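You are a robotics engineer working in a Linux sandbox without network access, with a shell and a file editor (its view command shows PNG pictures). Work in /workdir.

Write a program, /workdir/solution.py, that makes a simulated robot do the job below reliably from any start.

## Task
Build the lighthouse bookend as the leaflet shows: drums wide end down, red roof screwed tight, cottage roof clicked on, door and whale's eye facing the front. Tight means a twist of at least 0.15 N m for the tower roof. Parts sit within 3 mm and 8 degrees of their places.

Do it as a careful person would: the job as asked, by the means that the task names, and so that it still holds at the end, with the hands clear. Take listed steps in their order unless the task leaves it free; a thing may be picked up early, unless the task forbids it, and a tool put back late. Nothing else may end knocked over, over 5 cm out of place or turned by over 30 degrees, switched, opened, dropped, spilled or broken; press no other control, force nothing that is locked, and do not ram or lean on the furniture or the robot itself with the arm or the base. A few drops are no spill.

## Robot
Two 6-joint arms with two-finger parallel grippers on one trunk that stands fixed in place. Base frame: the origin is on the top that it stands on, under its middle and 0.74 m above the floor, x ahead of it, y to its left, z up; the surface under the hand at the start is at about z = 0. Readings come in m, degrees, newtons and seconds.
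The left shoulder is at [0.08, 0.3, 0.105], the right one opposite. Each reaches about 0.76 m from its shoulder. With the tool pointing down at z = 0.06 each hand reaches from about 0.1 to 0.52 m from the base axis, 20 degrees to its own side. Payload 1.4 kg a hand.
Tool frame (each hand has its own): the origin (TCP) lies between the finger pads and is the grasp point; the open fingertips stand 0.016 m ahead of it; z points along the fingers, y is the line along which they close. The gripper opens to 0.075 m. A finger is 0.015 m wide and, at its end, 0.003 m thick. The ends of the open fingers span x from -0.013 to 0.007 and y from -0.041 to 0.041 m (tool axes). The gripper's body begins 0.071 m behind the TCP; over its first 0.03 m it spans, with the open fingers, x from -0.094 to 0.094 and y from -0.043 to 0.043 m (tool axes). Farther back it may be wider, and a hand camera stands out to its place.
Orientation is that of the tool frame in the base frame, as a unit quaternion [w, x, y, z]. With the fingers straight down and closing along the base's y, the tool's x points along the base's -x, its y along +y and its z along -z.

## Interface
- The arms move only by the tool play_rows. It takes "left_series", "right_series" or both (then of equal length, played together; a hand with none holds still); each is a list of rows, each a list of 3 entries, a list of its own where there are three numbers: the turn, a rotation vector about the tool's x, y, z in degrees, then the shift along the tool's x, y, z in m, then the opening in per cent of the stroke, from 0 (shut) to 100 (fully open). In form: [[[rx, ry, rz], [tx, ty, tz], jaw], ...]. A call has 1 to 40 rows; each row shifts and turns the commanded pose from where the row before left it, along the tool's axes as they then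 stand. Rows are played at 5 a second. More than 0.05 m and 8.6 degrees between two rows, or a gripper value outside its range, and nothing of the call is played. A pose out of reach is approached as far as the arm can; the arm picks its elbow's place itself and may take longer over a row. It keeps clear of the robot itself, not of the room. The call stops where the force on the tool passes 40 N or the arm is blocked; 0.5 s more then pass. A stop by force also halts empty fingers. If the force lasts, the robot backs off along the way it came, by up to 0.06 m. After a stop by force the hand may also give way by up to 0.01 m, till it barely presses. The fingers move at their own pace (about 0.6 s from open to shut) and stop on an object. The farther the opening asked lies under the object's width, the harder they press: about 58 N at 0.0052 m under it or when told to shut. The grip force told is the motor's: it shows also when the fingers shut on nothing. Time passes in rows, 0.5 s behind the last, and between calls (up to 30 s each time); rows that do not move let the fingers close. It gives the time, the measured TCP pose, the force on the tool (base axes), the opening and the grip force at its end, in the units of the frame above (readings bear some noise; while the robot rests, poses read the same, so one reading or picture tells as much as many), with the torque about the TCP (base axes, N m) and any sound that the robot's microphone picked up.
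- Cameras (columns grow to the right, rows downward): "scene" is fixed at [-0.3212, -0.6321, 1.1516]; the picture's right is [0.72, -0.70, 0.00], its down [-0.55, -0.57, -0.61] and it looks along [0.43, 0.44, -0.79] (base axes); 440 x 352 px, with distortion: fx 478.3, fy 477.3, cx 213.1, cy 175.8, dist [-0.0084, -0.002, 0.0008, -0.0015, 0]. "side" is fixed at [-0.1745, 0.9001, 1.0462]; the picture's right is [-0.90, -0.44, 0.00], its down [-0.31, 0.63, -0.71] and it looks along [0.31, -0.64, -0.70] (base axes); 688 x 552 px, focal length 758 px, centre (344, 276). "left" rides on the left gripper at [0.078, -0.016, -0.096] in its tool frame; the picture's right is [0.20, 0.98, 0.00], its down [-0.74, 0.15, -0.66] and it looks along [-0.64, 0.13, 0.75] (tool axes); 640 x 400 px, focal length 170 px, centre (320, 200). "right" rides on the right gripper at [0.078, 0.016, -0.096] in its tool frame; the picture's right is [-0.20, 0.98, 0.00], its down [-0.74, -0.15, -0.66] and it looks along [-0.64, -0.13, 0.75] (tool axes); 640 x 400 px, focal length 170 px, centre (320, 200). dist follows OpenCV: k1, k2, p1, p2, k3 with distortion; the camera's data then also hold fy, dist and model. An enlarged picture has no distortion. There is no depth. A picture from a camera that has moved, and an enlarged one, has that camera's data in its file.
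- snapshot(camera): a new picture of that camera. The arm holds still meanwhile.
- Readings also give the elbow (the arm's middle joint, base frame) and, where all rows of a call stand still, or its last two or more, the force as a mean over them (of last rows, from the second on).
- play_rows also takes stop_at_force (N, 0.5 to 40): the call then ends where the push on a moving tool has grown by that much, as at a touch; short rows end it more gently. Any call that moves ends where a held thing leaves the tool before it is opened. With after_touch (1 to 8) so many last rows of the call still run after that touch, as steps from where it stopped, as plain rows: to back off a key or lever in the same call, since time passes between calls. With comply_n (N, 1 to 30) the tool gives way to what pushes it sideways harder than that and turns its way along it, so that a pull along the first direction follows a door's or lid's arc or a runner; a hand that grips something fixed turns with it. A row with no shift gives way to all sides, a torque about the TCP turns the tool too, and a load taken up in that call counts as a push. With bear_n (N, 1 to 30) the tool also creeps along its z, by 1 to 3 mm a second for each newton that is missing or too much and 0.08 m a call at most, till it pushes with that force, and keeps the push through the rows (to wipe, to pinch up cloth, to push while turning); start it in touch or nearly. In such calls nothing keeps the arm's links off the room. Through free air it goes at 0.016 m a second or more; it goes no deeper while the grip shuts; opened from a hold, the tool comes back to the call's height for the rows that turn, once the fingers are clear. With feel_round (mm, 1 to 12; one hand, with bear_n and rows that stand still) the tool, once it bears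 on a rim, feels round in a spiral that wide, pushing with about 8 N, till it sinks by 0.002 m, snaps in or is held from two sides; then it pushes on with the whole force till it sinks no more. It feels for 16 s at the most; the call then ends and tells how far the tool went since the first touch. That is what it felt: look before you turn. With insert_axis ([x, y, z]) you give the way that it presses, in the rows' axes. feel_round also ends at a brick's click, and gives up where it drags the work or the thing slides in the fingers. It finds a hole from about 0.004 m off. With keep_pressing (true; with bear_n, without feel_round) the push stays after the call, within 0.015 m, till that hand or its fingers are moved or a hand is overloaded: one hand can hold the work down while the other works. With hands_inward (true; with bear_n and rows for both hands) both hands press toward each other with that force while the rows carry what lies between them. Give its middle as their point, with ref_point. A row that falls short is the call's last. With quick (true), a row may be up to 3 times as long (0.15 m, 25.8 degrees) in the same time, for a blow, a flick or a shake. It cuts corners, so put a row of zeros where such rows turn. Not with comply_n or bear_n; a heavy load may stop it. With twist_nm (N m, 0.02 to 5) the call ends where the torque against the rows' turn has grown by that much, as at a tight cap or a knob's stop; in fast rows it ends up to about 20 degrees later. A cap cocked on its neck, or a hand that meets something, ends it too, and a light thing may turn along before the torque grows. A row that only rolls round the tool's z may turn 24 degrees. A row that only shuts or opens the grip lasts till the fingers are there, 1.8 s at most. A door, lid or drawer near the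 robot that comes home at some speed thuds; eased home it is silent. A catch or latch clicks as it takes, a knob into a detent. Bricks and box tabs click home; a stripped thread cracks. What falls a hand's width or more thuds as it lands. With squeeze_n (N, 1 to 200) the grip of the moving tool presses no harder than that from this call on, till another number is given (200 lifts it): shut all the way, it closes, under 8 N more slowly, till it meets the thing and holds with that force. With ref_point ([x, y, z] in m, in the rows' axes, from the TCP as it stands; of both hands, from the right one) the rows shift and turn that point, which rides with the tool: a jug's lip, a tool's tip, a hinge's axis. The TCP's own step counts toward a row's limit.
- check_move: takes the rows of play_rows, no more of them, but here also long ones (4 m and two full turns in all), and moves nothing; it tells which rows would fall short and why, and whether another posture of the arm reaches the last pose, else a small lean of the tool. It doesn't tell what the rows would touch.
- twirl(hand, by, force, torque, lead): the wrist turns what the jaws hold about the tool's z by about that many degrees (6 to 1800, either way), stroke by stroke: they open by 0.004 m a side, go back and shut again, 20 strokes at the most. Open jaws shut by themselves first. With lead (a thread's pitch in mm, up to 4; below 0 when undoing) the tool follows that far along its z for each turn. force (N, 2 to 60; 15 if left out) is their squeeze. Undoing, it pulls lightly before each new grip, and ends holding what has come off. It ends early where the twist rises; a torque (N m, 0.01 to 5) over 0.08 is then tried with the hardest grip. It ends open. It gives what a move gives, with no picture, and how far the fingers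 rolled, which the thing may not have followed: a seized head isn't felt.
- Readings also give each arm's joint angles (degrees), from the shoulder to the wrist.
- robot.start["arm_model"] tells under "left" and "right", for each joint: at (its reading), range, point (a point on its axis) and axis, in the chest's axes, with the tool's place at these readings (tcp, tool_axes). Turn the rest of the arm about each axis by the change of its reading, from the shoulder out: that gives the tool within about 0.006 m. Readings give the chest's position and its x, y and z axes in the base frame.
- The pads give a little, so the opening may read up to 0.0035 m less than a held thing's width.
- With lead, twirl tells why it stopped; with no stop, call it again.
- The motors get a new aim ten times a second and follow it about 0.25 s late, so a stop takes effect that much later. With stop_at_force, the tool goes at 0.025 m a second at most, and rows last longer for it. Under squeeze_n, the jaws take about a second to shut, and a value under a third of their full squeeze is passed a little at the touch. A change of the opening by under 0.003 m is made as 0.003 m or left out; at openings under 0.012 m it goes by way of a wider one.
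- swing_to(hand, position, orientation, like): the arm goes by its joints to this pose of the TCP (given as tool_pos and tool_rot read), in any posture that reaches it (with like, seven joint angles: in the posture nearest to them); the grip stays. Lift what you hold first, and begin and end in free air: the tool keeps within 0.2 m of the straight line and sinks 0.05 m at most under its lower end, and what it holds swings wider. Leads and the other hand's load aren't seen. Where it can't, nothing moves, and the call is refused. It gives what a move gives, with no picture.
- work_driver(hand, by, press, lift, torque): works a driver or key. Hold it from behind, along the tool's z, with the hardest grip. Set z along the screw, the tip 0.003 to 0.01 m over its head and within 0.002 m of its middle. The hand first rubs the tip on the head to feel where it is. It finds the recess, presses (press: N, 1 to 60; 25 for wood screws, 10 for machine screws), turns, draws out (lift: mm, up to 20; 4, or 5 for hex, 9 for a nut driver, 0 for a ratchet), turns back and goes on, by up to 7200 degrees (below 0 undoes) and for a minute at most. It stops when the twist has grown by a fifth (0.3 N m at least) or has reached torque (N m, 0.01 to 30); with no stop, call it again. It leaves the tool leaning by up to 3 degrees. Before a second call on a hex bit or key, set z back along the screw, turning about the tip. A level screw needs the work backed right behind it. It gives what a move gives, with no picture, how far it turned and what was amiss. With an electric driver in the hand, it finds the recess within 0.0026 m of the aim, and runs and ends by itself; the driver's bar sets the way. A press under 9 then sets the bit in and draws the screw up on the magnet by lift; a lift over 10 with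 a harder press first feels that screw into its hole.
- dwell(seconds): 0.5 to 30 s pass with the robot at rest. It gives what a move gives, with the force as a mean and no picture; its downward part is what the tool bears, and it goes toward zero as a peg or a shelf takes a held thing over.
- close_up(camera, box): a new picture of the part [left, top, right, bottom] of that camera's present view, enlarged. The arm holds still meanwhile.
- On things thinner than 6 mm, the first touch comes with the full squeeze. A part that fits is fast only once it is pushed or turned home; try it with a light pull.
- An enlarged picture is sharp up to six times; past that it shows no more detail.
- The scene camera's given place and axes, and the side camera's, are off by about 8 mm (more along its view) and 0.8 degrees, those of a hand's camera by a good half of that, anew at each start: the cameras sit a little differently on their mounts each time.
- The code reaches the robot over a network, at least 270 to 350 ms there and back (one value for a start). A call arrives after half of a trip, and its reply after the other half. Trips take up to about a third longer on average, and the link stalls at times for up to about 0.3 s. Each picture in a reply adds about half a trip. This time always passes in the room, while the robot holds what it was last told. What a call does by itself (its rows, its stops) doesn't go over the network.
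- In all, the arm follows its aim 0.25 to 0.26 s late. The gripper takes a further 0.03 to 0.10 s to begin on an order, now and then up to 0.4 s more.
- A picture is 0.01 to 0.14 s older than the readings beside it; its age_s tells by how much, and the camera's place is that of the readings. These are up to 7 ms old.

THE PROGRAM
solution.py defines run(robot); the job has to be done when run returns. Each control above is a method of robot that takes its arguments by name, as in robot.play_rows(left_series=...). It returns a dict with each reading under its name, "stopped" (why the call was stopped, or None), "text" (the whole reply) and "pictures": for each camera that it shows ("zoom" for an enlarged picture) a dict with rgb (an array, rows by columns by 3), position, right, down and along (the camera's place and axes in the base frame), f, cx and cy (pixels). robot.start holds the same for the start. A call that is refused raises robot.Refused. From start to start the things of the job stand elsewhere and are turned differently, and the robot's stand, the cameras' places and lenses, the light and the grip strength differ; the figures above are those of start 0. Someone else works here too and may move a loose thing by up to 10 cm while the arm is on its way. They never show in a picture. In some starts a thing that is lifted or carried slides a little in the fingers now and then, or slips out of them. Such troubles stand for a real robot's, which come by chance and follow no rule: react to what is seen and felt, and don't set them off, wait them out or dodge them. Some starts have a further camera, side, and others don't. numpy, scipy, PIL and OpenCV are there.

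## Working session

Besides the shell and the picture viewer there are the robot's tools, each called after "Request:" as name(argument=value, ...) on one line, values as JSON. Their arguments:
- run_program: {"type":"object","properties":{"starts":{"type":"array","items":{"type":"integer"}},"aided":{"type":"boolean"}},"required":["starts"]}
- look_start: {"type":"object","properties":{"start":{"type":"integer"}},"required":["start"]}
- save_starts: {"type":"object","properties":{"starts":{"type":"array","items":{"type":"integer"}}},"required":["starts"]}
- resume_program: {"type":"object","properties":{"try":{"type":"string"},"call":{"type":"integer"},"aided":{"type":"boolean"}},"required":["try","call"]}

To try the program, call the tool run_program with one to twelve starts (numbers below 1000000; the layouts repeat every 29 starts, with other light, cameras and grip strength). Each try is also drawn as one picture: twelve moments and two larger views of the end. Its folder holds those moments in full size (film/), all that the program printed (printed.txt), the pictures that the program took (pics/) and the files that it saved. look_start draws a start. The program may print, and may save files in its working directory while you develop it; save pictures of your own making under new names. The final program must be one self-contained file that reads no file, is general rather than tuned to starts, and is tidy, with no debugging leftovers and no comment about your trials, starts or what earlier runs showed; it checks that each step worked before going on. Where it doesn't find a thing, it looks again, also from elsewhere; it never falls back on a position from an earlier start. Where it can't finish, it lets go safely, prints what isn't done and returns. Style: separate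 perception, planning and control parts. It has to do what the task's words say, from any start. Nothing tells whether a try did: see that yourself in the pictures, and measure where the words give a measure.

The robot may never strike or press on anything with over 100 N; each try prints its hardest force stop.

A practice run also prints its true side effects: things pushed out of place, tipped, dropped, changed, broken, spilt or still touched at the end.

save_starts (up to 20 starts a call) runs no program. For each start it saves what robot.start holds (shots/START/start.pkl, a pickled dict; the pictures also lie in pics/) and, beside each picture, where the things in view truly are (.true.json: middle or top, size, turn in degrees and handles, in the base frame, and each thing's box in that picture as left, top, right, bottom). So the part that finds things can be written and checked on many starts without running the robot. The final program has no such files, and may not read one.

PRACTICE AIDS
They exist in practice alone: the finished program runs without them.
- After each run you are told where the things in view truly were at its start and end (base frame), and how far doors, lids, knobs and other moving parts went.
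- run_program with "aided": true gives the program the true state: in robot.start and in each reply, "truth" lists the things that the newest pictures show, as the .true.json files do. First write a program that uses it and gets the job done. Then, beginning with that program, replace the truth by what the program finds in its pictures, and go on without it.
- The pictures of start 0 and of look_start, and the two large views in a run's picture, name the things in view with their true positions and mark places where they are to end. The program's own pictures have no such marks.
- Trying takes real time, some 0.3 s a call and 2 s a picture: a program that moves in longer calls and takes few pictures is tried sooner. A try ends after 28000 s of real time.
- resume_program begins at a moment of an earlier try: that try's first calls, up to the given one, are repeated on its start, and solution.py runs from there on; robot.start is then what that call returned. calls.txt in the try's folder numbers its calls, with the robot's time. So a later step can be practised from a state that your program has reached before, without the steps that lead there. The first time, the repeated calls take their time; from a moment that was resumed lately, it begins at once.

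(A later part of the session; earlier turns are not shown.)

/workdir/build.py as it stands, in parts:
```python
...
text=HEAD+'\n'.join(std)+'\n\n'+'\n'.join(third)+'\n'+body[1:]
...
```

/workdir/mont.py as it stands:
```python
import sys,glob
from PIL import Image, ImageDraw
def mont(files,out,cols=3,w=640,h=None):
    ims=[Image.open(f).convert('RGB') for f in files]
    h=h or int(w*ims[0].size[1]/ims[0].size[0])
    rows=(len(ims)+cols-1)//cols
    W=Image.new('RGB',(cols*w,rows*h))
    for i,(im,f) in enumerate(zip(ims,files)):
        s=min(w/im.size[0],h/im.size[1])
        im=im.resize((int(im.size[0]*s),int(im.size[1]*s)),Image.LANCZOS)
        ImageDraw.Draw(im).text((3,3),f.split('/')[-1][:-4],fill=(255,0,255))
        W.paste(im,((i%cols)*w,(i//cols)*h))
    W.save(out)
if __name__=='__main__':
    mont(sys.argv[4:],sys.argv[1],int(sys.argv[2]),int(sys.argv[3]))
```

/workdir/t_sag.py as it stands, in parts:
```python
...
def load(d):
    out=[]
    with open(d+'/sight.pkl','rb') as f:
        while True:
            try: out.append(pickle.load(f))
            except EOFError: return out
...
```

Request:
run_program(starts=[5820,5821,5822,5823,5824,5825,5826,5827,5828,5829])

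```text
start 5820: the program ran to its end; ended at 1092 s after 761 calls; force stops 0; side effects: none; picture: runs/066_start5820/film.png
truly, at the start (base frame, m): bookend base middle [0.363, 0.266, 0.083], turned -91.0 degrees; rock disc middle [0.483, 0.252, 0.007], turned -178.0 degrees; large red drum middle [0.258, 0.651, 0.018], turned -84.0 degrees; large white drum middle [0.267, 0.567, 0.018], turned -84.0 degrees; small red drum middle [0.276, 0.482, 0.016], turned -84.0 degrees; small white drum middle [0.168, 0.642, 0.016], turned -84.0 degrees; gallery disc middle [0.2, 0.214, 0.006], turned 152.0 degrees; lantern drum middle [0.361, 0.534, 0.016], turned -84.0 degrees; toy cottage middle [0.269, 0.077, 0.023], turned 123.0 degrees; toy whale middle [0.257, -0.061, 0.027], turned -94.0 degrees; tower roof middle [0.367, 0.614, 0.022], turned -35.0 degrees; cottage roof middle [0.376, 0.048, 0.017], turned -94.0 degrees; lighthouse bookend leaflet middle [0.624, 0.25, 0.133], turned -90.0 degrees; island tray middle [0.342, -0.01, 0.01], turned -94.0 degrees; tower tray middle [0.267, 0.567, 0.006], turned -84.0 degrees
truly, at the end (base frame, m): bookend base middle [0.363, 0.266, 0.083], turned -91.0 degrees; rock disc middle [0.381, 0.288, 0.031], turned -180.0 degrees; large red drum middle [0.381, 0.288, 0.05], turned -144.0 degrees; large white drum middle [0.381, 0.288, 0.074], turned -143.0 degrees; small red drum middle [0.381, 0.288, 0.096], turned -148.0 degrees; small white drum middle [0.381, 0.288, 0.116], turned -113.0 degrees; gallery disc middle [0.381, 0.288, 0.131], turned 137.0 degrees; lantern drum middle [0.381, 0.288, 0.147], turned -129.0 degrees; toy cottage middle [0.388, 0.2, 0.041], turned -91.0 degrees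; toy whale middle [0.324, 0.224, 0.031], turned -90.0 degrees; tower roof middle [0.381, 0.288, 0.172], turned -92.0 degrees; cottage roof middle [0.388, 0.2, 0.061], turned -90.0 degrees; tower tray middle [0.267, 0.567, 0.006], turned -84.0 degrees
The bookend is built.

start 5821: the program ran to its end; ended at 1236 s after 829 calls; force stops 0; side effects: none; picture: runs/066_start5821/film.png
truly, at the start (base frame, m): bookend base middle [0.288, -0.049, 0.083], turned 126.0 degrees; rock disc middle [0.279, 0.167, 0.013], turned 2.0 degrees; large red drum middle [0.355, 0.315, 0.018], turned -90.0 degrees; large white drum middle [0.341, 0.241, 0.018], turned -162.0 degrees; small red drum middle [0.355, 0.145, 0.016], turned -90.0 degrees; small white drum middle [0.265, 0.315, 0.016], turned -90.0 degrees; gallery disc middle [0.155, 0.421, 0.006], turned 60.0 degrees; lantern drum middle [0.445, 0.187, 0.016], turned -90.0 degrees; toy cottage middle [0.229, -0.292, 0.023], turned -96.0 degrees; toy whale middle [0.218, -0.409, 0.027], turned -96.0 degrees; tower roof middle [0.437, 0.259, 0.022], turned 144.0 degrees; cottage roof middle [0.339, -0.303, 0.017], turned -96.0 degrees; tower tray middle [0.355, 0.23, 0.006], turned -90.0 degrees; island tray middle [0.303, -0.359, 0.01], turned -96.0 degrees; lighthouse bookend leaflet middle [0.626, -0.059, 0.133], turned -90.0 degrees
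truly, at the end (base frame, m): bookend base middle [0.288, -0.049, 0.083], turned 126.0 degrees; rock disc middle [0.286, -0.078, 0.031], turned -23.0 degrees; large red drum middle [0.286, -0.078, 0.05], turned -114.0 degrees; large white drum middle [0.286, -0.078, 0.074], turned 159.0 degrees; small red drum middle [0.286, -0.077, 0.096], turned -129.0 degrees; small white drum middle [0.286, -0.077, 0.116], turned 165.0 degrees; gallery disc middle [0.286, -0.077, 0.131], turned 35.0 degrees; lantern drum middle [0.286, -0.078, 0.147], turned -128.0 degrees; toy cottage middle [0.228, -0.011, 0.041], turned 126.0 degrees; toy whale middle [0.294, 0.007, 0.031], turned 126.0 degrees; tower roof middle [0.286, -0.078, 0.172], turned 112.0 degrees; cottage roof middle [0.228, -0.011, 0.061], turned -54.0 degrees; island tray middle [0.303, -0.359, 0.01], turned -96.0 degrees; tower tray middle [0.355, 0.23, 0.006], turned -90.0 degrees
The bookend is built.

start 5822: the program ran to its end; ended at 1232 s after 791 calls; force stops 0; side effects: none; picture: runs/066_start5822/film.png
truly, at the start (base frame, m): bookend base middle [0.373, -0.182, 0.083], turned 1.0 degrees; rock disc middle [0.115, -0.052, 0.007], turned 152.0 degrees; large red drum middle [0.298, 0.181, 0.018], turned -100.0 degrees; large white drum middle [0.284, 0.098, 0.018], turned -100.0 degrees; small red drum middle [0.269, 0.014, 0.016], turned -100.0 degrees; small white drum middle [0.21, 0.197, 0.016], turned -100.0 degrees; gallery disc middle [0.171, -0.171, 0.006], turned 79.0 degrees; lantern drum middle [0.374, 0.027, 0.016], turned -110.0 degrees; toy cottage middle [0.238, -0.443, 0.023], turned -148.0 degrees; toy whale middle [0.265, -0.54, 0.027], turned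 -69.0 degrees; tower roof middle [0.392, 0.141, 0.022], turned -175.0 degrees; cottage roof middle [0.326, -0.391, 0.017], turned -69.0 degrees; island tray middle [0.319, -0.458, 0.01], turned -69.0 degrees; tower tray middle [0.284, 0.098, 0.006], turned -100.0 degrees; lighthouse bookend leaflet middle [0.624, -0.15, 0.133], turned -90.0 degrees
truly, at the end (base frame, m): bookend base middle [0.373, -0.182, 0.083], turned 1.0 degrees; rock disc middle [0.35, -0.164, 0.031], turned 106.0 degrees; large red drum middle [0.35, -0.165, 0.05], turned -158.0 degrees; large white drum middle [0.351, -0.165, 0.074], turned -129.0 degrees; small red drum middle [0.35, -0.164, 0.096], turned -129.0 degrees; small white drum middle [0.35, -0.164, 0.116], turned -146.0 degrees; gallery disc middle [0.35, -0.164, 0.131], turned 109.0 degrees; lantern drum middle [0.35, -0.164, 0.147], turned -124.0 degrees; toy cottage middle [0.438, -0.155, 0.041], turned 1.0 degrees; toy whale middle [0.416, -0.219, 0.031], turned 1.0 degrees; tower roof middle [0.35, -0.164, 0.172], turned 146.0 degrees; cottage roof middle [0.438, -0.155, 0.061], turned -180.0 degrees; island tray middle [0.32, -0.458, 0.01], turned -69.0 degrees; tower tray middle [0.284, 0.098, 0.006], turned -100.0 degrees
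The bookend is built.

start 5823: the program ran to its end; ended at 1141 s after 798 calls; force stops 0; side effects: none; picture: runs/066_start5823/film.png
truly, at the start (base frame, m): bookend base middle [0.318, 0.007, 0.083], turned -4.0 degrees; rock disc middle [0.135, 0.151, 0.007], turned 65.0 degrees; large red drum middle [0.328, 0.435, 0.018], turned -91.0 degrees; large white drum middle [0.314, 0.36, 0.018], turned -125.0 degrees; small red drum middle [0.325, 0.265, 0.016], turned -91.0 degrees; small white drum middle [0.259, 0.431, 0.016], turned 9.0 degrees; gallery disc middle [0.211, 0.368, 0.012], turned 25.0 degrees; lantern drum middle [0.406, 0.303, 0.016], turned -168.0 degrees; toy cottage middle [0.228, -0.2, 0.023], turned 86.0 degrees; toy whale middle [0.234, -0.309, 0.027], turned -92.0 degrees; tower roof middle [0.404, 0.397, 0.022], turned -10.0 degrees; cottage roof middle [0.349, -0.196, 0.017], turned -92.0 degrees; tower tray middle [0.326, 0.35, 0.006], turned -91.0 degrees; island tray middle [0.317, -0.255, 0.01], turned -92.0 degrees; lighthouse bookend leaflet middle [0.608, 0.036, 0.133], turned -90.0 degrees
truly, at the end (base frame, m): bookend base middle [0.318, 0.007, 0.083], turned -4.0 degrees; rock disc middle [0.297, 0.027, 0.031], turned 165.0 degrees; large red drum middle [0.297, 0.026, 0.05], turned -169.0 degrees; large white drum middle [0.297, 0.027, 0.074], turned 171.0 degrees; small red drum middle [0.297, 0.027, 0.096], turned -141.0 degrees; small white drum middle [0.297, 0.026, 0.116], turned -85.0 degrees; gallery disc middle [0.297, 0.027, 0.131], turned 5.0 degrees; lantern drum middle [0.297, 0.026, 0.147], turned -145.0 degrees; toy cottage middle [0.385, 0.029, 0.041], turned -4.0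 degrees; toy whale middle [0.357, -0.034, 0.031], turned -4.0 degrees; tower roof middle [0.297, 0.026, 0.172], turned -82.0 degrees; cottage roof middle [0.385, 0.029, 0.061], turned -4.0 degrees; tower tray middle [0.326, 0.35, 0.006], turned -91.0 degrees; island tray middle [0.316, -0.255, 0.01], turned -92.0 degrees
The bookend is built.

start 5824: the program ran to its end; ended at 1284 s after 862 calls; force stops 0; side effects: none; picture: runs/066_start5824/film.png
truly, at the start (base frame, m): bookend base middle [0.284, -0.066, 0.083], turned 148.0 degrees; rock disc middle [0.242, 0.154, 0.013], turned -34.0 degrees; large red drum middle [0.355, 0.315, 0.018], turned -90.0 degrees; large white drum middle [0.355, 0.23, 0.018], turned -90.0 degrees; small red drum middle [0.337, 0.143, 0.016], turned 95.0 degrees; small white drum middle [0.252, 0.321, 0.016], turned 76.0 degrees; gallery disc middle [0.393, 0.436, 0.006], turned -106.0 degrees; lantern drum middle [0.463, 0.181, 0.016], turned 125.0 degrees; toy cottage middle [0.224, -0.321, 0.023], turned -83.0 degrees; toy whale middle [0.236, -0.384, 0.025], turned -156.0 degrees; tower roof middle [0.445, 0.273, 0.022], turned -90.0 degrees; cottage roof middle [0.333, -0.306, 0.017], turned -83.0 degrees; tower tray middle [0.355, 0.23, 0.006], turned -90.0 degrees; island tray middle [0.311, -0.37, 0.01], turned -83.0 degrees; lighthouse bookend leaflet middle [0.629, -0.086, 0.133], turned -89.0 degrees
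truly, at the end (base frame, m): bookend base middle [0.284, -0.066, 0.083], turned 148.0 degrees; rock disc middle [0.293, -0.093, 0.031], turned -6.0 degrees; large red drum middle [0.293, -0.093, 0.05], turned -152.0 degrees; large white drum middle [0.293, -0.093, 0.074], turned 156.0 degrees; small red drum middle [0.293, -0.093, 0.096], turned 78.0 degrees; small white drum middle [0.293, -0.093, 0.116], turned -26.0 degrees; gallery disc middle [0.293, -0.093, 0.131], turned 154.0 degrees; lantern drum middle [0.293, -0.093, 0.147], turned 44.0 degrees; toy cottage middle [0.214, -0.054, 0.041], turned 148.0 degrees; toy whale middle [0.268, -0.012, 0.031], turned 149.0 degrees; tower roof middle [0.293, -0.093, 0.172], turned -161.0 degrees; cottage roof middle [0.214, -0.054, 0.061], turned 149.0 degrees; island tray middle [0.311, -0.37, 0.01], turned -83.0 degrees; tower tray middle [0.355, 0.23, 0.006], turned -90.0 degrees
The bookend is built.

start 5825: the program ran to its end; ended at 1161 s after 842 calls; force stops 0; side effects: none; picture: runs/066_start5825/film.png
truly, at the start (base frame, m): bookend base middle [0.367, 0.269, 0.083], turned 26.0 degrees; rock disc middle [0.161, 0.493, 0.007], turned -45.0 degrees; large red drum middle [0.341, 0.622, 0.018], turned 155.0 degrees; large white drum middle [0.37, 0.516, 0.018], turned 134.0 degrees; small red drum middle [0.355, 0.445, 0.016], turned -90.0 degrees; small white drum middle [0.265, 0.615, 0.016], turned -90.0 degrees; gallery disc middle [0.253, 0.438, 0.012], turned -30.0 degrees; lantern drum middle [0.445, 0.487, 0.016], turned -90.0 degrees; toy cottage middle [0.235, 0.057, 0.023], turned -105.0 degrees; toy whale middle [0.209, -0.009, 0.025], turned -11.0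 degrees; tower roof middle [0.445, 0.573, 0.022], turned -90.0 degrees; cottage roof middle [0.341, 0.028, 0.017], turned -105.0 degrees; tower tray middle [0.355, 0.53, 0.006], turned -90.0 degrees; island tray middle [0.296, -0.022, 0.01], turned -105.0 degrees
truly, at the end (base frame, m): bookend base middle [0.367, 0.269, 0.083], turned 26.0 degrees; rock disc middle [0.34, 0.276, 0.031], turned -64.0 degrees; large red drum middle [0.34, 0.276, 0.05], turned 62.0 degrees; large white drum middle [0.34, 0.276, 0.074], turned 101.0 degrees; small red drum middle [0.339, 0.276, 0.096], turned -140.0 degrees; small white drum middle [0.34, 0.276, 0.116], turned -170.0 degrees; gallery disc middle [0.339, 0.276, 0.131], turned -94.0 degrees; lantern drum middle [0.34, 0.276, 0.147], turned -124.0 degrees; toy cottage middle [0.415, 0.321, 0.041], turned 27.0 degrees; toy whale middle [0.422, 0.253, 0.031], turned 26.0 degrees; tower roof middle [0.34, 0.276, 0.172], turned -136.0 degrees; cottage roof middle [0.415, 0.321, 0.061], turned -153.0 degrees; tower tray middle [0.355, 0.53, 0.006], turned -90.0 degrees
The bookend is built.

start 5826: the program ran to its end; ended at 1234 s after 830 calls; force stops 0; side effects: none; picture: runs/066_start5826/film.png
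truly, at the start (base frame, m): bookend base middle [0.326, 0.248, 0.083], turned -96.0 degrees; rock disc middle [0.184, 0.292, 0.007], turned 19.0 degrees; large red drum middle [0.355, 0.615, 0.018], turned -90.0 degrees; large white drum middle [0.355, 0.53, 0.018], turned -90.0 degrees; small red drum middle [0.366, 0.451, 0.016], turned -33.0 degrees; small white drum middle [0.265, 0.615, 0.016], turned -90.0 degrees; gallery disc middle [0.044, 0.581, 0.006], turned 135.0 degrees; lantern drum middle [0.448, 0.504, 0.016], turned -98.0 degrees; toy cottage middle [0.199, -0.007, 0.023], turned -82.0 degrees; toy whale middle [0.181, -0.109, 0.027], turned -94.0 degrees; tower roof middle [0.445, 0.573, 0.022], turned -90.0 degrees; cottage roof middle [0.299, 0.0, 0.017], turned -94.0 degrees; tower tray middle [0.355, 0.53, 0.006], turned -90.0 degrees; island tray middle [0.265, -0.058, 0.01], turned -94.0 degrees
truly, at the end (base frame, m): bookend base middle [0.326, 0.248, 0.083], turned -96.0 degrees; rock disc middle [0.346, 0.268, 0.031], turned -17.0 degrees; large red drum middle [0.346, 0.268, 0.05], turned -147.0 degrees; large white drum middle [0.346, 0.268, 0.074], turned 173.0 degrees; small red drum middle [0.346, 0.268, 0.096], turned -51.0 degrees; small white drum middle [0.346, 0.268, 0.116], turned -126.0 degrees; gallery disc middle [0.346, 0.268, 0.131], turned 113.0 degrees; lantern drum middle [0.346, 0.268, 0.147], turned -134.0 degrees; toy cottage middle [0.344, 0.18, 0.041], turned -96.0 degrees; toy whale middle [0.283, 0.21, 0.031], turned -96.0 degrees; tower roof middle [0.346, 0.268, 0.172], turned -136.0 degrees; cottage roof middle [0.344, 0.18, 0.061], turned -97.0 degrees; tower tray middle [0.355, 0.53, 0.006],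 turned -90.0 degrees
The bookend is built.

start 5827: the program ran to its end; ended at 1372 s after 928 calls; force stops 0; side effects: none; picture: runs/066_start5827/film.png
truly, at the start (base frame, m): bookend base middle [0.253, 0.293, 0.083], turned -179.0 degrees; rock disc middle [0.207, 0.524, 0.013], turned -105.0 degrees; large red drum middle [0.314, 0.596, 0.018], turned -90.0 degrees; large white drum middle [0.313, 0.493, 0.018], turned 37.0 degrees; small red drum middle [0.314, 0.426, 0.016], turned -90.0 degrees; small white drum middle [0.224, 0.596, 0.016], turned -90.0 degrees; gallery disc middle [0.148, 0.711, 0.006], turned -87.0 degrees; lantern drum middle [0.404, 0.468, 0.016], turned -90.0 degrees; toy cottage middle [0.164, 0.045, 0.023], turned -90.0 degrees; toy whale middle [0.152, -0.028, 0.026], turned 162.0 degrees; tower roof middle [0.404, 0.554, 0.022], turned -90.0 degrees; cottage roof middle [0.274, 0.045, 0.017], turned -90.0 degrees; tower tray middle [0.314, 0.511, 0.006], turned -90.0 degrees; island tray middle [0.244, -0.015, 0.01], turned -90.0 degrees
truly, at the end (base frame, m): bookend base middle [0.252, 0.291, 0.083], turned -179.0 degrees; rock disc middle [0.274, 0.274, 0.031], turned -77.0 degrees; large red drum middle [0.274, 0.274, 0.05], turned -123.0 degrees; large white drum middle [0.274, 0.274, 0.074], turned 10.0 degrees; small red drum middle [0.274, 0.273, 0.096], turned -74.0 degrees; small white drum middle [0.274, 0.273, 0.116], turned -131.0 degrees; gallery disc middle [0.275, 0.273, 0.131], turned -146.0 degrees; lantern drum middle [0.274, 0.274, 0.147], turned 166.0 degrees; toy cottage middle [0.186, 0.265, 0.041], turned -180.0 degrees; toy whale middle [0.209, 0.329,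 0.031], turned -179.0 degrees; tower roof middle [0.274, 0.274, 0.172], turned -147.0 degrees; cottage roof middle [0.186, 0.265, 0.061], turned 180.0 degrees; tower tray middle [0.314, 0.511, 0.006], turned -90.0 degrees
Setback: the rock disc has slipped from the fingers
The bookend is built.

start 5828: the program ran to its end; ended at 1132 s after 780 calls; force stops 0; side effects: none; picture: runs/066_start5828/film.png
truly, at the start (base frame, m): bookend base middle [0.283, 0.175, 0.083], turned 12.0 degrees; rock disc middle [0.458, 0.158, 0.007], turned 94.0 degrees; large red drum middle [0.312, 0.524, 0.018], turned -83.0 degrees; large white drum middle [0.323, 0.44, 0.018], turned -83.0 degrees; small red drum middle [0.346, 0.361, 0.016], turned 138.0 degrees; small white drum middle [0.222, 0.512, 0.016], turned -83.0 degrees; gallery disc middle [0.271, 0.359, 0.012], turned -32.0 degrees; lantern drum middle [0.398, 0.42, 0.016], turned -67.0 degrees; toy cottage middle [0.208, -0.008, 0.023], turned -99.0 degrees; toy whale middle [0.189, -0.124, 0.027], turned -99.0 degrees; tower roof middle [0.391, 0.486, 0.022], turned 125.0 degrees; cottage roof middle [0.284, -0.007, 0.017], turned -41.0 degrees; tower tray middle [0.323, 0.44, 0.006], turned -83.0 degrees; lighthouse bookend leaflet middle [0.624, 0.176, 0.133], turned -90.0 degrees; island tray middle [0.277, -0.08, 0.01], turned -99.0 degrees
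truly, at the end (base frame, m): bookend base middle [0.283, 0.175, 0.083], turned 12.0 degrees; rock disc middle [0.258, 0.188, 0.031], turned 35.0 degrees; large red drum middle [0.257, 0.188, 0.05], turned -160.0 degrees; large white drum middle [0.258, 0.188, 0.074], turned -143.0 degrees; small red drum middle [0.258, 0.188, 0.096], turned 62.0 degrees; small white drum middle [0.258, 0.188, 0.116], turned -131.0 degrees; gallery disc middle [0.258, 0.188, 0.131], turned -34.0 degrees; lantern drum middle [0.258, 0.188, 0.147], turned -114.0 degrees; toy cottage middle [0.342, 0.214, 0.041], turned 13.0 degrees; toy whale middle [0.332, 0.147, 0.031], turned 12.0 degrees; tower roof middle [0.258, 0.188, 0.172], turned 51.0 degrees; cottage roof middle [0.342, 0.214, 0.061], turned 13.0 degrees; tower tray middle [0.323, 0.44, 0.006], turned -83.0 degrees
The bookend is built.

start 5829: the program ran to its end; ended at 1454 s after 953 calls; force stops 0; side effects: none; picture: runs/066_start5829/film.png
truly, at the start (base frame, m): bookend base middle [0.381, -0.058, 0.083], turned 99.0 degrees; rock disc middle [0.166, 0.26, 0.007], turned 73.0 degrees; large red drum middle [0.355, 0.315, 0.018], turned -90.0 degrees; large white drum middle [0.355, 0.23, 0.018], turned -90.0 degrees; small red drum middle [0.336, 0.129, 0.016], turned 65.0 degrees; small white drum middle [0.265, 0.315, 0.016], turned -90.0 degrees; gallery disc middle [0.371, 0.453, 0.006], turned 93.0 degrees; lantern drum middle [0.445, 0.187, 0.016], turned -90.0 degrees; toy cottage middle [0.258, -0.284, 0.023], turned -101.0 degrees; toy whale middle [0.234, -0.399, 0.027], turned -101.0 degrees; tower roof middle [0.445, 0.273, 0.022], turned -90.0 degrees; cottage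 roof middle [0.365, -0.306, 0.017], turned -101.0 degrees; tower tray middle [0.355, 0.23, 0.006], turned -90.0 degrees; island tray middle [0.324, -0.359, 0.01], turned -101.0 degrees; lighthouse bookend leaflet middle [0.625, -0.048, 0.133], turned -91.0 degrees
truly, at the end (base frame, m): bookend base middle [0.381, -0.058, 0.083], turned 99.0 degrees; rock disc middle [0.367, -0.083, 0.031], turned -113.0 degrees; large red drum middle [0.367, -0.082, 0.05], turned -126.0 degrees; large white drum middle [0.367, -0.082, 0.074], turned -141.0 degrees; small red drum middle [0.367, -0.083, 0.096], turned 132.0 degrees; small white drum middle [0.367, -0.083, 0.116], turned -164.0 degrees; gallery disc middle [0.367, -0.082, 0.131], turned 12.0 degrees; lantern drum middle [0.367, -0.082, 0.147], turned -53.0 degrees; toy cottage middle [0.345, 0.003, 0.041], turned 99.0 degrees; toy whale middle [0.412, -0.01, 0.031], turned 99.0 degrees; tower roof middle [0.367, -0.082, 0.172], turned -136.0 degrees; cottage roof middle [0.345, 0.003, 0.061], turned -81.0 degrees; island tray middle [0.324, -0.359, 0.01], turned -101.0 degrees; tower tray middle [0.355, 0.23, 0.006], turned -90.0 degrees
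The bookend is built.
```

Request:
run_program(starts=[5830,5831,5832,5833,5834,5835,5836,5837,5838,5839])

```text
start 5830: the program ran to its end; ended at 1210 s after 812 calls; force stops 0; side effects: none; picture: runs/067_start5830/film.png
truly, at the start (base frame, m): bookend base middle [0.202, -0.072, 0.083], turned 157.0 degrees; rock disc middle [0.479, -0.075, 0.007], turned -76.0 degrees; large red drum middle [0.348, 0.325, 0.018], turned -100.0 degrees; large white drum middle [0.334, 0.241, 0.018], turned -100.0 degrees; small red drum middle [0.319, 0.157, 0.016], turned -100.0 degrees; small white drum middle [0.259, 0.34, 0.016], turned -100.0 degrees; gallery disc middle [0.245, 0.256, 0.012], turned -100.0 degrees; lantern drum middle [0.415, 0.183, 0.016], turned -100.0 degrees; toy cottage middle [0.211, -0.341, 0.023], turned -107.0 degrees; toy whale middle [0.245, -0.404, 0.025], turned 13.0 degrees; tower roof middle [0.424, 0.284, 0.022], turned 66.0 degrees; cottage roof middle [0.355, -0.327, 0.017], turned -128.0 degrees; tower tray middle [0.334, 0.241, 0.006], turned -100.0 degrees; island tray middle [0.315, -0.38, 0.01], turned -81.0 degrees; lighthouse bookend leaflet middle [0.631, -0.058, 0.133], turned -90.0 degrees
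truly, at the end (base frame, m): bookend base middle [0.203, -0.072, 0.083], turned 157.0 degrees; rock disc middle [0.216, -0.098, 0.031], turned -11.0 degrees; large red drum middle [0.216, -0.098, 0.05], turned 133.0 degrees; large white drum middle [0.216, -0.098, 0.074], turned -137.0 degrees; small red drum middle [0.216, -0.098, 0.096], turned -178.0 degrees; small white drum middle [0.216, -0.098, 0.116], turned 148.0 degrees; gallery disc middle [0.216, -0.098, 0.131], turned -102.0 degrees; lantern drum middle [0.216, -0.098, 0.147], turned -172.0 degrees; toy cottage middle [0.132, -0.071, 0.041], turned 157.0 degrees; toy whale middle [0.179, -0.021, 0.031], turned 157.0 degrees; tower roof middle [0.216, -0.098, 0.172], turned 15.0 degrees; cottage roof middle [0.132, -0.071, 0.061], turned -23.0 degrees; island tray middle [0.315, -0.38, 0.01], turned -81.0 degrees; tower tray middle [0.334, 0.241, 0.006], turned -100.0 degrees
The bookend is built.

start 5831: the program ran to its end; ended at 1463 s after 920 calls; force stops 0; side effects: none; picture: runs/067_start5831/film.png
truly, at the start (base frame, m): bookend base middle [0.163, -0.056, 0.083], turned 80.0 degrees; rock disc middle [0.14, 0.131, 0.007], turned 141.0 degrees; large red drum middle [0.369, 0.317, 0.018], turned -14.0 degrees; large white drum middle [0.355, 0.23, 0.018], turned -90.0 degrees; small red drum middle [0.355, 0.145, 0.016], turned -90.0 degrees; small white drum middle [0.265, 0.315, 0.016], turned -90.0 degrees; gallery disc middle [0.333, -0.005, 0.006], turned 111.0 degrees; lantern drum middle [0.456, 0.202, 0.016], turned -161.0 degrees; toy cottage middle [0.208, -0.328, 0.023], turned -82.0 degrees; toy whale middle [0.225, -0.445, 0.027], turned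 -82.0 degrees; tower roof middle [0.445, 0.273, 0.022], turned -90.0 degrees; cottage roof middle [0.317, -0.313, 0.017], turned -82.0 degrees; tower tray middle [0.355, 0.23, 0.006], turned -90.0 degrees; island tray middle [0.296, -0.376, 0.01], turned -82.0 degrees; lighthouse bookend leaflet middle [0.624, -0.05, 0.133], turned -90.0 degrees
truly, at the end (base frame, m): bookend base middle [0.162, -0.056, 0.083], turned 80.0 degrees; rock disc middle [0.14, -0.075, 0.031], turned 59.0 degrees; large red drum middle [0.14, -0.075, 0.05], turned -160.0 degrees; large white drum middle [0.14, -0.075, 0.074], turned 170.0 degrees; small red drum middle [0.14, -0.075, 0.096], turned -81.0 degrees; small white drum middle [0.14, -0.075, 0.116], turned 110.0 degrees; gallery disc middle [0.14, -0.075, 0.131], turned 86.0 degrees; lantern drum middle [0.14, -0.075, 0.147], turned 141.0 degrees; toy cottage middle [0.148, 0.013, 0.041], turned 79.0 degrees; toy whale middle [0.207, -0.021, 0.031], turned 80.0 degrees; tower roof middle [0.14, -0.075, 0.172], turned 126.0 degrees; cottage roof middle [0.148, 0.013, 0.061], turned 78.0 degrees; island tray middle [0.296, -0.376, 0.01], turned -82.0 degrees; tower tray middle [0.355, 0.23, 0.006], turned -90.0 degrees
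The bookend is built.

start 5832: the program ran to its end; ended at 1294 s after 885 calls; force stops 0; side effects: none; picture: runs/067_start5832/film.png
truly, at the start (base frame, m): bookend base middle [0.392, 0.256, 0.083], turned -80.0 degrees; rock disc middle [0.156, 0.269, 0.007], turned 75.0 degrees; large red drum middle [0.355, 0.615, 0.018], turned -90.0 degrees; large white drum middle [0.339, 0.52, 0.018], turned 153.0 degrees; small red drum middle [0.355, 0.445, 0.016], turned -90.0 degrees; small white drum middle [0.265, 0.615, 0.016], turned -90.0 degrees; gallery disc middle [0.236, 0.741, 0.006], turned 145.0 degrees; lantern drum middle [0.445, 0.487, 0.016], turned -90.0 degrees; toy cottage middle [0.185, -0.03, 0.023], turned -79.0 degrees; toy whale middle [0.208, -0.145, 0.027], turned -79.0 degrees; tower roof middle [0.445, 0.573, 0.022], turned -90.0 degrees; cottage roof middle [0.293, -0.009, 0.017], turned -79.0 degrees; tower tray middle [0.355, 0.53, 0.006], turned -90.0 degrees; island tray middle [0.275, -0.074, 0.01], turned -79.0 degrees
truly, at the end (base frame, m): bookend base middle [0.392, 0.256, 0.083], turned -80.0 degrees; rock disc middle [0.406, 0.28, 0.031], turned 9.0 degrees; large red drum middle [0.406, 0.28, 0.05], turned -140.0 degrees; large white drum middle [0.406, 0.281, 0.074], turned 165.0 degrees; small red drum middle [0.406, 0.28, 0.096], turned -110.0 degrees; small white drum middle [0.406, 0.281, 0.116], turned -111.0 degrees; gallery disc middle [0.406, 0.28, 0.131], turned 66.0 degrees; lantern drum middle [0.406, 0.281, 0.147], turned -78.0 degrees; toy cottage middle [0.429, 0.195, 0.041], turned -80.0 degrees; toy whale middle [0.362, 0.208, 0.031], turned -80.0 degrees; tower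 roof middle [0.406, 0.281, 0.172], turned -131.0 degrees; cottage roof middle [0.429, 0.195, 0.061], turned -79.0 degrees; tower tray middle [0.355, 0.53, 0.006], turned -90.0 degrees
The bookend is built.

start 5833: the program ran to its end; ended at 1365 s after 872 calls; force stops 0; side effects: none; picture: runs/067_start5833/film.png
truly, at the start (base frame, m): bookend base middle [0.261, -0.023, 0.083], turned 178.0 degrees; rock disc middle [0.443, 0.002, 0.007], turned 5.0 degrees; large red drum middle [0.355, 0.315, 0.018], turned -90.0 degrees; large white drum middle [0.355, 0.23, 0.018], turned -90.0 degrees; small red drum middle [0.355, 0.145, 0.016], turned -90.0 degrees; small white drum middle [0.265, 0.315, 0.016], turned -90.0 degrees; gallery disc middle [0.147, 0.193, 0.006], turned 91.0 degrees; lantern drum middle [0.445, 0.187, 0.016], turned -90.0 degrees; toy cottage middle [0.22, -0.21, 0.023], turned 162.0 degrees; toy whale middle [0.222, -0.319, 0.027], turned -86.0 degrees; tower roof middle [0.445, 0.273, 0.022], turned -90.0 degrees; cottage roof middle [0.331, -0.204, 0.017], turned 130.0 degrees; tower tray middle [0.355, 0.23, 0.006], turned -90.0 degrees; island tray middle [0.298, -0.256, 0.01], turned -86.0 degrees; lighthouse bookend leaflet middle [0.629, -0.04, 0.133], turned -90.0 degrees
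truly, at the end (base frame, m): bookend base middle [0.261, -0.023, 0.083], turned 179.0 degrees; rock disc middle [0.283, -0.041, 0.031], turned 34.0 degrees; large red drum middle [0.283, -0.041, 0.05], turned -94.0 degrees; large white drum middle [0.283, -0.041, 0.074], turned -135.0 degrees; small red drum middle [0.283, -0.041, 0.096], turned -167.0 degrees; small white drum middle [0.283, -0.041, 0.116], turned 163.0 degrees; gallery disc middle [0.283, -0.041, 0.131], turned 86.0 degrees; lantern drum middle [0.283, -0.041, 0.147], turned -136.0 degrees; toy cottage middle [0.195, -0.047, 0.041], turned 178.0 degrees; toy whale middle [0.22, 0.016, 0.031], turned 179.0 degrees; tower roof middle [0.283, -0.041, 0.172], turned -158.0 degrees; cottage roof middle [0.195, -0.047, 0.061], turned 179.0 degrees; island tray middle [0.298, -0.256, 0.01], turned -86.0 degrees; tower tray middle [0.355, 0.23, 0.006], turned -90.0 degrees
The bookend is built.

start 5834: the program ran to its end; ended at 1326 s after 884 calls; force stops 0; side effects: none; picture: runs/067_start5834/film.png
truly, at the start (base frame, m): bookend base middle [0.255, 0.0, 0.083], turned 10.0 degrees; rock disc middle [0.289, -0.136, 0.007], turned 12.0 degrees; large red drum middle [0.338, 0.345, 0.018], turned -86.0 degrees; large white drum middle [0.344, 0.26, 0.018], turned -86.0 degrees; small red drum middle [0.359, 0.185, 0.016], turned -68.0 degrees; small white drum middle [0.248, 0.338, 0.016], turned -86.0 degrees; gallery disc middle [0.617, 0.184, 0.006], turned -170.0 degrees; lantern drum middle [0.437, 0.223, 0.016], turned -86.0 degrees; toy cottage middle [0.204, -0.254, 0.023], turned -22.0 degrees; toy whale middle [0.206, -0.384, 0.027], turned -89.0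 degrees; tower roof middle [0.431, 0.309, 0.022], turned -86.0 degrees; cottage roof middle [0.318, -0.239, 0.017], turned -134.0 degrees; tower tray middle [0.344, 0.26, 0.006], turned -86.0 degrees; island tray middle [0.285, -0.325, 0.01], turned -89.0 degrees; lighthouse bookend leaflet middle [0.624, -0.097, 0.133], turned -89.0 degrees
truly, at the end (base frame, m): bookend base middle [0.255, 0.0, 0.083], turned 10.0 degrees; rock disc middle [0.231, 0.014, 0.031], turned 21.0 degrees; large red drum middle [0.23, 0.015, 0.05], turned -138.0 degrees; large white drum middle [0.23, 0.014, 0.074], turned -136.0 degrees; small red drum middle [0.23, 0.014, 0.096], turned -118.0 degrees; small white drum middle [0.23, 0.014, 0.116], turned 164.0 degrees; gallery disc middle [0.23, 0.015, 0.131], turned 140.0 degrees; lantern drum middle [0.23, 0.014, 0.147], turned -137.0 degrees; toy cottage middle [0.315, 0.037, 0.041], turned 9.0 degrees; toy whale middle [0.303, -0.03, 0.031], turned 10.0 degrees; tower roof middle [0.23, 0.014, 0.172], turned -145.0 degrees; cottage roof middle [0.315, 0.037, 0.061], turned 10.0 degrees; island tray middle [0.285, -0.325, 0.01], turned -89.0 degrees; tower tray middle [0.344, 0.26, 0.006], turned -86.0 degrees
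The bookend is built.

start 5835: the program ran to its end; ended at 1374 s after 924 calls; force stops 0; side effects: none; picture: runs/067_start5835/film.png
truly, at the start (base frame, m): bookend base middle [0.361, -0.056, 0.083], turned -178.0 degrees; rock disc middle [0.278, 0.054, 0.007], turned 89.0 degrees; large red drum middle [0.348, 0.307, 0.018], turned -138.0 degrees; large white drum middle [0.357, 0.215, 0.018], turned -99.0 degrees; small red drum middle [0.339, 0.137, 0.016], turned -157.0 degrees; small white drum middle [0.252, 0.313, 0.016], turned -120.0 degrees; gallery disc middle [0.317, 0.451, 0.006], turned 17.0 degrees; lantern drum middle [0.445, 0.187, 0.016], turned -90.0 degrees; toy cottage middle [0.225, -0.298, 0.023], turned -91.0 degrees; toy whale middle [0.231, -0.363, 0.025], turned -127.0 degrees; tower roof middle [0.445, 0.273, 0.022], turned -90.0 degrees; cottage roof middle [0.333, -0.279, 0.017], turned 172.0 degrees; tower tray middle [0.355, 0.23, 0.006], turned -90.0 degrees; island tray middle [0.304, -0.36, 0.01], turned -91.0 degrees; lighthouse bookend leaflet middle [0.624, -0.05, 0.133], turned -90.0 degrees
truly, at the end (base frame, m): bookend base middle [0.361, -0.056, 0.083], turned -178.0 degrees; rock disc middle [0.383, -0.073, 0.031], turned 46.0 degrees; large red drum middle [0.383, -0.073, 0.05], turned -166.0 degrees; large white drum middle [0.383, -0.073, 0.074], turned 176.0 degrees; small red drum middle [0.384, -0.073, 0.096], turned -173.0 degrees; small white drum middle [0.384, -0.074, 0.116], turned -116.0 degrees; gallery disc middle [0.384, -0.074, 0.131], turned -7.0 degrees; lantern drum middle [0.384, -0.074, 0.147], turned -106.0 degrees; toy cottage middle [0.296, -0.084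, 0.041], turned -178.0 degrees; toy whale middle [0.317, -0.02, 0.031], turned -178.0 degrees; tower roof middle [0.383, -0.073, 0.172], turned -149.0 degrees; cottage roof middle [0.296, -0.084, 0.061], turned -177.0 degrees; island tray middle [0.304, -0.36, 0.01], turned -91.0 degrees; tower tray middle [0.355, 0.23, 0.006], turned -90.0 degrees
The bookend is built.

start 5836: the program ran to its end; ended at 1319 s after 899 calls; force stops 0; side effects: none; picture: runs/067_start5836/film.png
truly, at the start (base frame, m): bookend base middle [0.21, -0.092, 0.083], turned -171.0 degrees; rock disc middle [0.263, 0.177, 0.013], turned 2.0 degrees; large red drum middle [0.335, 0.303, 0.018], turned -85.0 degrees; large white drum middle [0.342, 0.218, 0.018], turned -85.0 degrees; small red drum middle [0.348, 0.133, 0.016], turned -85.0 degrees; small white drum middle [0.245, 0.295, 0.016], turned -85.0 degrees; gallery disc middle [0.44, -0.145, 0.006], turned 165.0 degrees; lantern drum middle [0.426, 0.187, 0.016], turned 1.0 degrees; toy cottage middle [0.21, -0.359, 0.023], turned -93.0 degrees; toy whale middle [0.203, -0.476, 0.027], turned -93.0 degrees; tower roof middle [0.41, 0.26, 0.022], turned 2.0 degrees; cottage roof middle [0.32, -0.366, 0.017], turned -93.0 degrees; tower tray middle [0.342, 0.218, 0.006], turned -85.0 degrees; island tray middle [0.287, -0.424, 0.01], turned -93.0 degrees; lighthouse bookend leaflet middle [0.63, -0.12, 0.133], turned -91.0 degrees
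truly, at the end (base frame, m): bookend base middle [0.21, -0.092, 0.083], turned -171.0 degrees; rock disc middle [0.235, -0.106, 0.031], turned -4.0 degrees; large red drum middle [0.235, -0.107, 0.05], turned -122.0 degrees; large white drum middle [0.235, -0.107, 0.074], turned -135.0 degrees; small red drum middle [0.235, -0.106, 0.096], turned -121.0 degrees; small white drum middle [0.235, -0.107, 0.116], turned -174.0 degrees; gallery disc middle [0.235, -0.107, 0.131], turned -171.0 degrees; lantern drum middle [0.235, -0.107, 0.147], turned -48.0 degrees; toy cottage middle [0.149, -0.128, 0.041], turned -171.0 degrees; toy whale middle [0.162, -0.061, 0.031], turned -171.0 degrees; tower roof middle [0.235, -0.107, 0.172], turned -80.0 degrees; cottage roof middle [0.149, -0.128, 0.061], turned 9.0 degrees; island tray middle [0.286, -0.423, 0.01], turned -94.0 degrees; tower tray middle [0.342, 0.218, 0.006], turned -85.0 degrees
The bookend is built.

start 5837: the program ran to its end; ended at 1264 s after 887 calls; force stops 0; side effects: none; picture: runs/067_start5837/film.png
truly, at the start (base frame, m): bookend base middle [0.297, 0.237, 0.083], turned -163.0 degrees; rock disc middle [0.231, 0.414, 0.013], turned -76.0 degrees; large red drum middle [0.275, 0.601, 0.018], turned -76.0 degrees; large white drum middle [0.297, 0.519, 0.018], turned -76.0 degrees; small red drum middle [0.328, 0.43, 0.016], turned 19.0 degrees; small white drum middle [0.22, 0.573, 0.016], turned 16.0 degrees; gallery disc middle [0.53, 0.611, 0.006], turned 154.0 degrees; lantern drum middle [0.394, 0.5, 0.016], turned -76.0 degrees; toy cottage middle [0.23, -0.019, 0.023], turned -92.0 degrees; toy whale middle [0.227, -0.073, 0.025], turned 22.0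 degrees; tower roof middle [0.373, 0.583, 0.022], turned -76.0 degrees; cottage roof middle [0.329, -0.039, 0.017], turned 78.0 degrees; tower tray middle [0.297, 0.519, 0.006], turned -76.0 degrees; island tray middle [0.307, -0.082, 0.01], turned -92.0 degrees
truly, at the end (base frame, m): bookend base middle [0.297, 0.237, 0.083], turned -163.0 degrees; rock disc middle [0.323, 0.226, 0.031], turned -55.0 degrees; large red drum middle [0.323, 0.226, 0.05], turned -89.0 degrees; large white drum middle [0.323, 0.226, 0.074], turned -136.0 degrees; small red drum middle [0.323, 0.226, 0.096], turned 34.0 degrees; small white drum middle [0.323, 0.226, 0.116], turned -57.0 degrees; gallery disc middle [0.323, 0.226, 0.131], turned 110.0 degrees; lantern drum middle [0.323, 0.226, 0.147], turned -121.0 degrees; toy cottage middle [0.241, 0.193, 0.041], turned -164.0 degrees; toy whale middle [0.245, 0.261, 0.031], turned -163.0 degrees; tower roof middle [0.323, 0.226, 0.172], turned -145.0 degrees; cottage roof middle [0.241, 0.193, 0.061], turned 17.0 degrees; tower tray middle [0.297, 0.519, 0.006], turned -76.0 degrees
The bookend is built.

start 5838: the program ran to its end; ended at 1187 s after 767 calls; force stops 0; side effects: none; picture: runs/067_start5838/film.png
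truly, at the start (base frame, m): bookend base middle [0.25, -0.012, 0.083], turned 168.0 degrees; rock disc middle [0.138, 0.15, 0.007], turned 105.0 degrees; large red drum middle [0.361, 0.35, 0.018], turned -157.0 degrees; large white drum middle [0.35, 0.262, 0.018], turned -87.0 degrees; small red drum middle [0.355, 0.177, 0.016], turned -87.0 degrees; small white drum middle [0.255, 0.341, 0.016], turned -87.0 degrees; gallery disc middle [0.456, 0.011, 0.006], turned 57.0 degrees; lantern drum middle [0.442, 0.224, 0.016], turned -87.0 degrees; toy cottage middle [0.259, -0.225, 0.023], turned -126.0 degrees; toy whale middle [0.292, -0.314, 0.025], turned -36.0 degrees; tower roof middle [0.448, 0.311, 0.022], turned -59.0 degrees; cottage roof middle [0.364, -0.216, 0.017], turned -161.0 degrees; tower tray middle [0.35, 0.262, 0.006], turned -87.0 degrees; island tray middle [0.332, -0.291, 0.01], turned -82.0 degrees; lighthouse bookend leaflet middle [0.624, -0.05, 0.133], turned -90.0 degrees
truly, at the end (base frame, m): bookend base middle [0.251, -0.01, 0.083], turned 167.0 degrees; rock disc middle [0.268, -0.033, 0.031], turned -164.0 degrees; large red drum middle [0.269, -0.033, 0.05], turned 120.0 degrees; large white drum middle [0.269, -0.033, 0.074], turned -140.0 degrees; small red drum middle [0.269, -0.032, 0.096], turned -167.0 degrees; small white drum middle [0.268, -0.032, 0.116], turned 171.0 degrees; gallery disc middle [0.268, -0.032, 0.131], turned 119.0 degrees; lantern drum middle [0.268, -0.032, 0.147], turned -130.0 degrees; toy cottage middle [0.181, -0.021, 0.041], turned 167.0 degrees; toy whale middle [0.217, 0.036, 0.031], turned 167.0 degrees; tower roof middle [0.268, -0.033, 0.172], turned -153.0 degrees; cottage roof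 middle [0.181, -0.021, 0.061], turned 167.0 degrees; island tray middle [0.332, -0.291, 0.01], turned -82.0 degrees; tower tray middle [0.35, 0.262, 0.006], turned -87.0 degrees
The bookend is built.

start 5839: the program ran to its end; ended at 1332 s after 885 calls; force stops 0; side effects: none; picture: runs/067_start5839/film.png
truly, at the start (base frame, m): bookend base middle [0.242, 0.249, 0.083], turned 91.0 degrees; rock disc middle [0.382, 0.205, 0.007], turned -9.0 degrees; large red drum middle [0.245, 0.648, 0.018], turned -89.0 degrees; large white drum middle [0.246, 0.563, 0.018], turned -89.0 degrees; small red drum middle [0.248, 0.478, 0.016], turned -89.0 degrees; small white drum middle [0.155, 0.646, 0.016], turned -89.0 degrees; gallery disc middle [0.13, 0.587, 0.012], turned 17.0 degrees; lantern drum middle [0.335, 0.541, 0.016], turned -176.0 degrees; toy cottage middle [0.189, 0.008, 0.023], turned -83.0 degrees; toy whale middle [0.21, -0.126, 0.027], turned -84.0 degrees; tower roof middle [0.335, 0.608, 0.022], turned -89.0 degrees; cottage roof middle [0.306, 0.003, 0.017], turned -84.0 degrees; lighthouse bookend leaflet middle [0.631, 0.259, 0.133], turned -90.0 degrees; island tray middle [0.283, -0.06, 0.01], turned -84.0 degrees; tower tray middle [0.246, 0.563, 0.006], turned -89.0 degrees
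truly, at the end (base frame, m): bookend base middle [0.242, 0.248, 0.083], turned 91.0 degrees; rock disc middle [0.225, 0.225, 0.031], turned 35.0 degrees; large red drum middle [0.224, 0.225, 0.05], turned -149.0 degrees; large white drum middle [0.224, 0.226, 0.074], turned -88.0 degrees; small red drum middle [0.224, 0.226, 0.096], turned -133.0 degrees; small white drum middle [0.224, 0.226, 0.116], turned -117.0 degrees; gallery disc middle [0.225, 0.225, 0.131], turned -59.0 degrees; lantern drum middle [0.224, 0.225, 0.147], turned 170.0 degrees; toy cottage middle [0.214, 0.313, 0.041], turned 91.0 degrees; toy whale middle [0.279, 0.291, 0.031], turned 91.0 degrees; tower roof middle [0.224, 0.225, 0.172], turned -129.0 degrees; cottage roof middle [0.214, 0.313, 0.061], turned 92.0 degrees; tower tray middle [0.246, 0.563, 0.006], turned -89.0 degrees
The bookend is built.
```

```bash
cd /workdir && python - <<'E'
import glob
from mont import mont
n=lambda f:int(f.split('/')[-1].split('_')[0])
fs=sorted(glob.glob('runs/066_start5827/pics/*_zoom.png'),key=n)
mont(fs[-16:],'tmp/m.png',8,200,160)
E
grep -n "def inspect\|def final\|def check_\|def verify\|def run\|wide end\|upside" solution.py
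```

```text
2050:    def check_held(self, arm):
2454:def run(robot):
```

View /workdir/tmp/m.png

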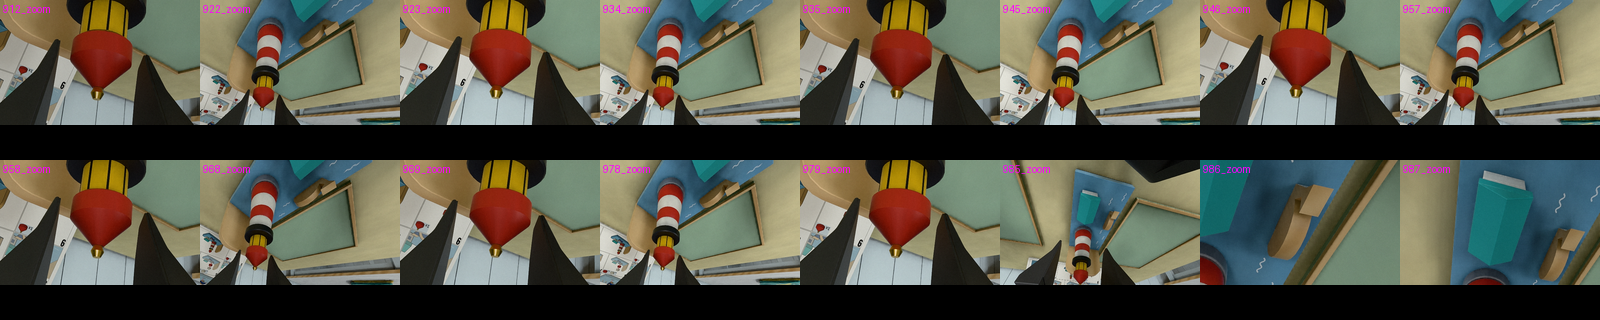

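```bash
cd /workdir; grep -n -i "flip\|invert\|wrong way\|on its head\|overturn\|turn_over\|upright" solution.py | head -20; python - <<'E'
import glob, json
import numpy as np, cv2
from PIL import Image, ImageDraw
n=lambda f:int(f.split('/')[-1].split('_')[0])
print(json.load(open(sorted(glob.glob('runs/067_start5830/pics/*_zoom.json'),key=n)[-5])))
for run in ('065','066','067'):
    W=Image.new('RGB',(1600,800))
    for i,d in enumerate(sorted(glob.glob(f'runs/{run}_start*'))):
        fs=sorted(glob.glob(d+'/pics/*_zoom.png'),key=n)[-16:-3]
        def bands(f):
            a=np.asarray(Image.open(f).convert('RGB')).astype(float)
            m=((a[...,0]>1.9*a[...,1])&(a[...,0]>1.9*a[...,2])&(a[...,0]>50)).astype(np.uint8)
            k,l,st,c=cv2.connectedComponentsWithStats(m)
            big=[j for j in range(1,k) if st[j,4]>900]
            return len(big),st[big]
        c=[(f,)+bands(f) for f in fs]
        c=[x for x in c if x[1]>=3] or c
        f,_,st=c[-1]
        im=Image.open(f).convert('RGB')
        x0,y0=st[:,0].min(),st[:,1].min(); x1,y1=(st[:,0]+st[:,2]).max(),(st[:,1]+st[:,3]).max()
        cx,cy=(x0+x1)/2,(y0+y1)/2; h=max(y1-y0,(x1-x0)*1.25)*0.6
        im=im.crop((int(cx-h*.8),int(cy-h),int(cx+h*.8),int(cy+h))).resize((320,400),Image.LANCZOS).rotate(180)
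        ImageDraw.Draw(im).text((3,3),d[-4:],fill=(255,0,255))
        W.paste(im,((i%5)*320,(i//5)*400))
    W.save(f'tmp/t{run}.png')
E
```

```text
62:def upright(x, y, z, yaw):
279:# The base's own frame: x along it with the upright at -x, the front at -y, the origin under its middle.
354:    mounts = [solid.placed(upright(x, y, 0, 0)) for x, y, _ in ROOT.values() for solid in (plate, turntable)]
363:    Its `forms` are the ways it may rest, upright or fallen. Each is a Part, with the `whole` upright one at its `frame`.
783:        return upright(x, y, 0.0, yaw)
846:            start = centre @ upright(shift * np.cos(angle), shift * np.sin(angle), 0, turn * (k % 3 - 1))
1007:        self.poses[part] = upright(*T[:3, 3], yaw_of(T) if part.turns else 0.0)
1010:        """The way in which the part is known to rest; upright, where nothing is known."""
1085:                poses = [back @ upright(*place[:2], 0, yaw) for yaw in np.arange(30) * np.pi / 15]
1109:        poses = [back @ upright(*place, a) for a in yaws]
1124:            flips = [fit.T @ upright(x, 0, 0, np.pi) for x in (0.005, -0.005, -0.012)]
1125:            fit = best_fit([fit, polish(fit_from, flips, 0.0, 0.0)])
1135:        """The best fit of a part near a place: upright or, if it may have fallen, in any of its forms."""
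1174:        return upright(*(middle - part.middle), yaw_of(camera @ T) if part.turns else 0.0)
1549:                    first = best_leg(take, there, upright(*spot, turn * STEP), part.symmetry(STEPS))
1873:        """Turns the hand about the upright line through a point, by `step` radians a row."""
2356:            goal = upright(*axis, yaw_of(self.planner.seat(part))) @ grip
{'position': [0.2161, -0.2209, 0.2185], 'right': [-0.992, 0.0774, 0.1], 'down': [0.1208, 0.3455, 0.9306], 'along': [0.0374, 0.9353, -0.3521], 'f': 302.2, 'cx': 372.6, 'cy': 356.5, 'age_s': 0.118}
```

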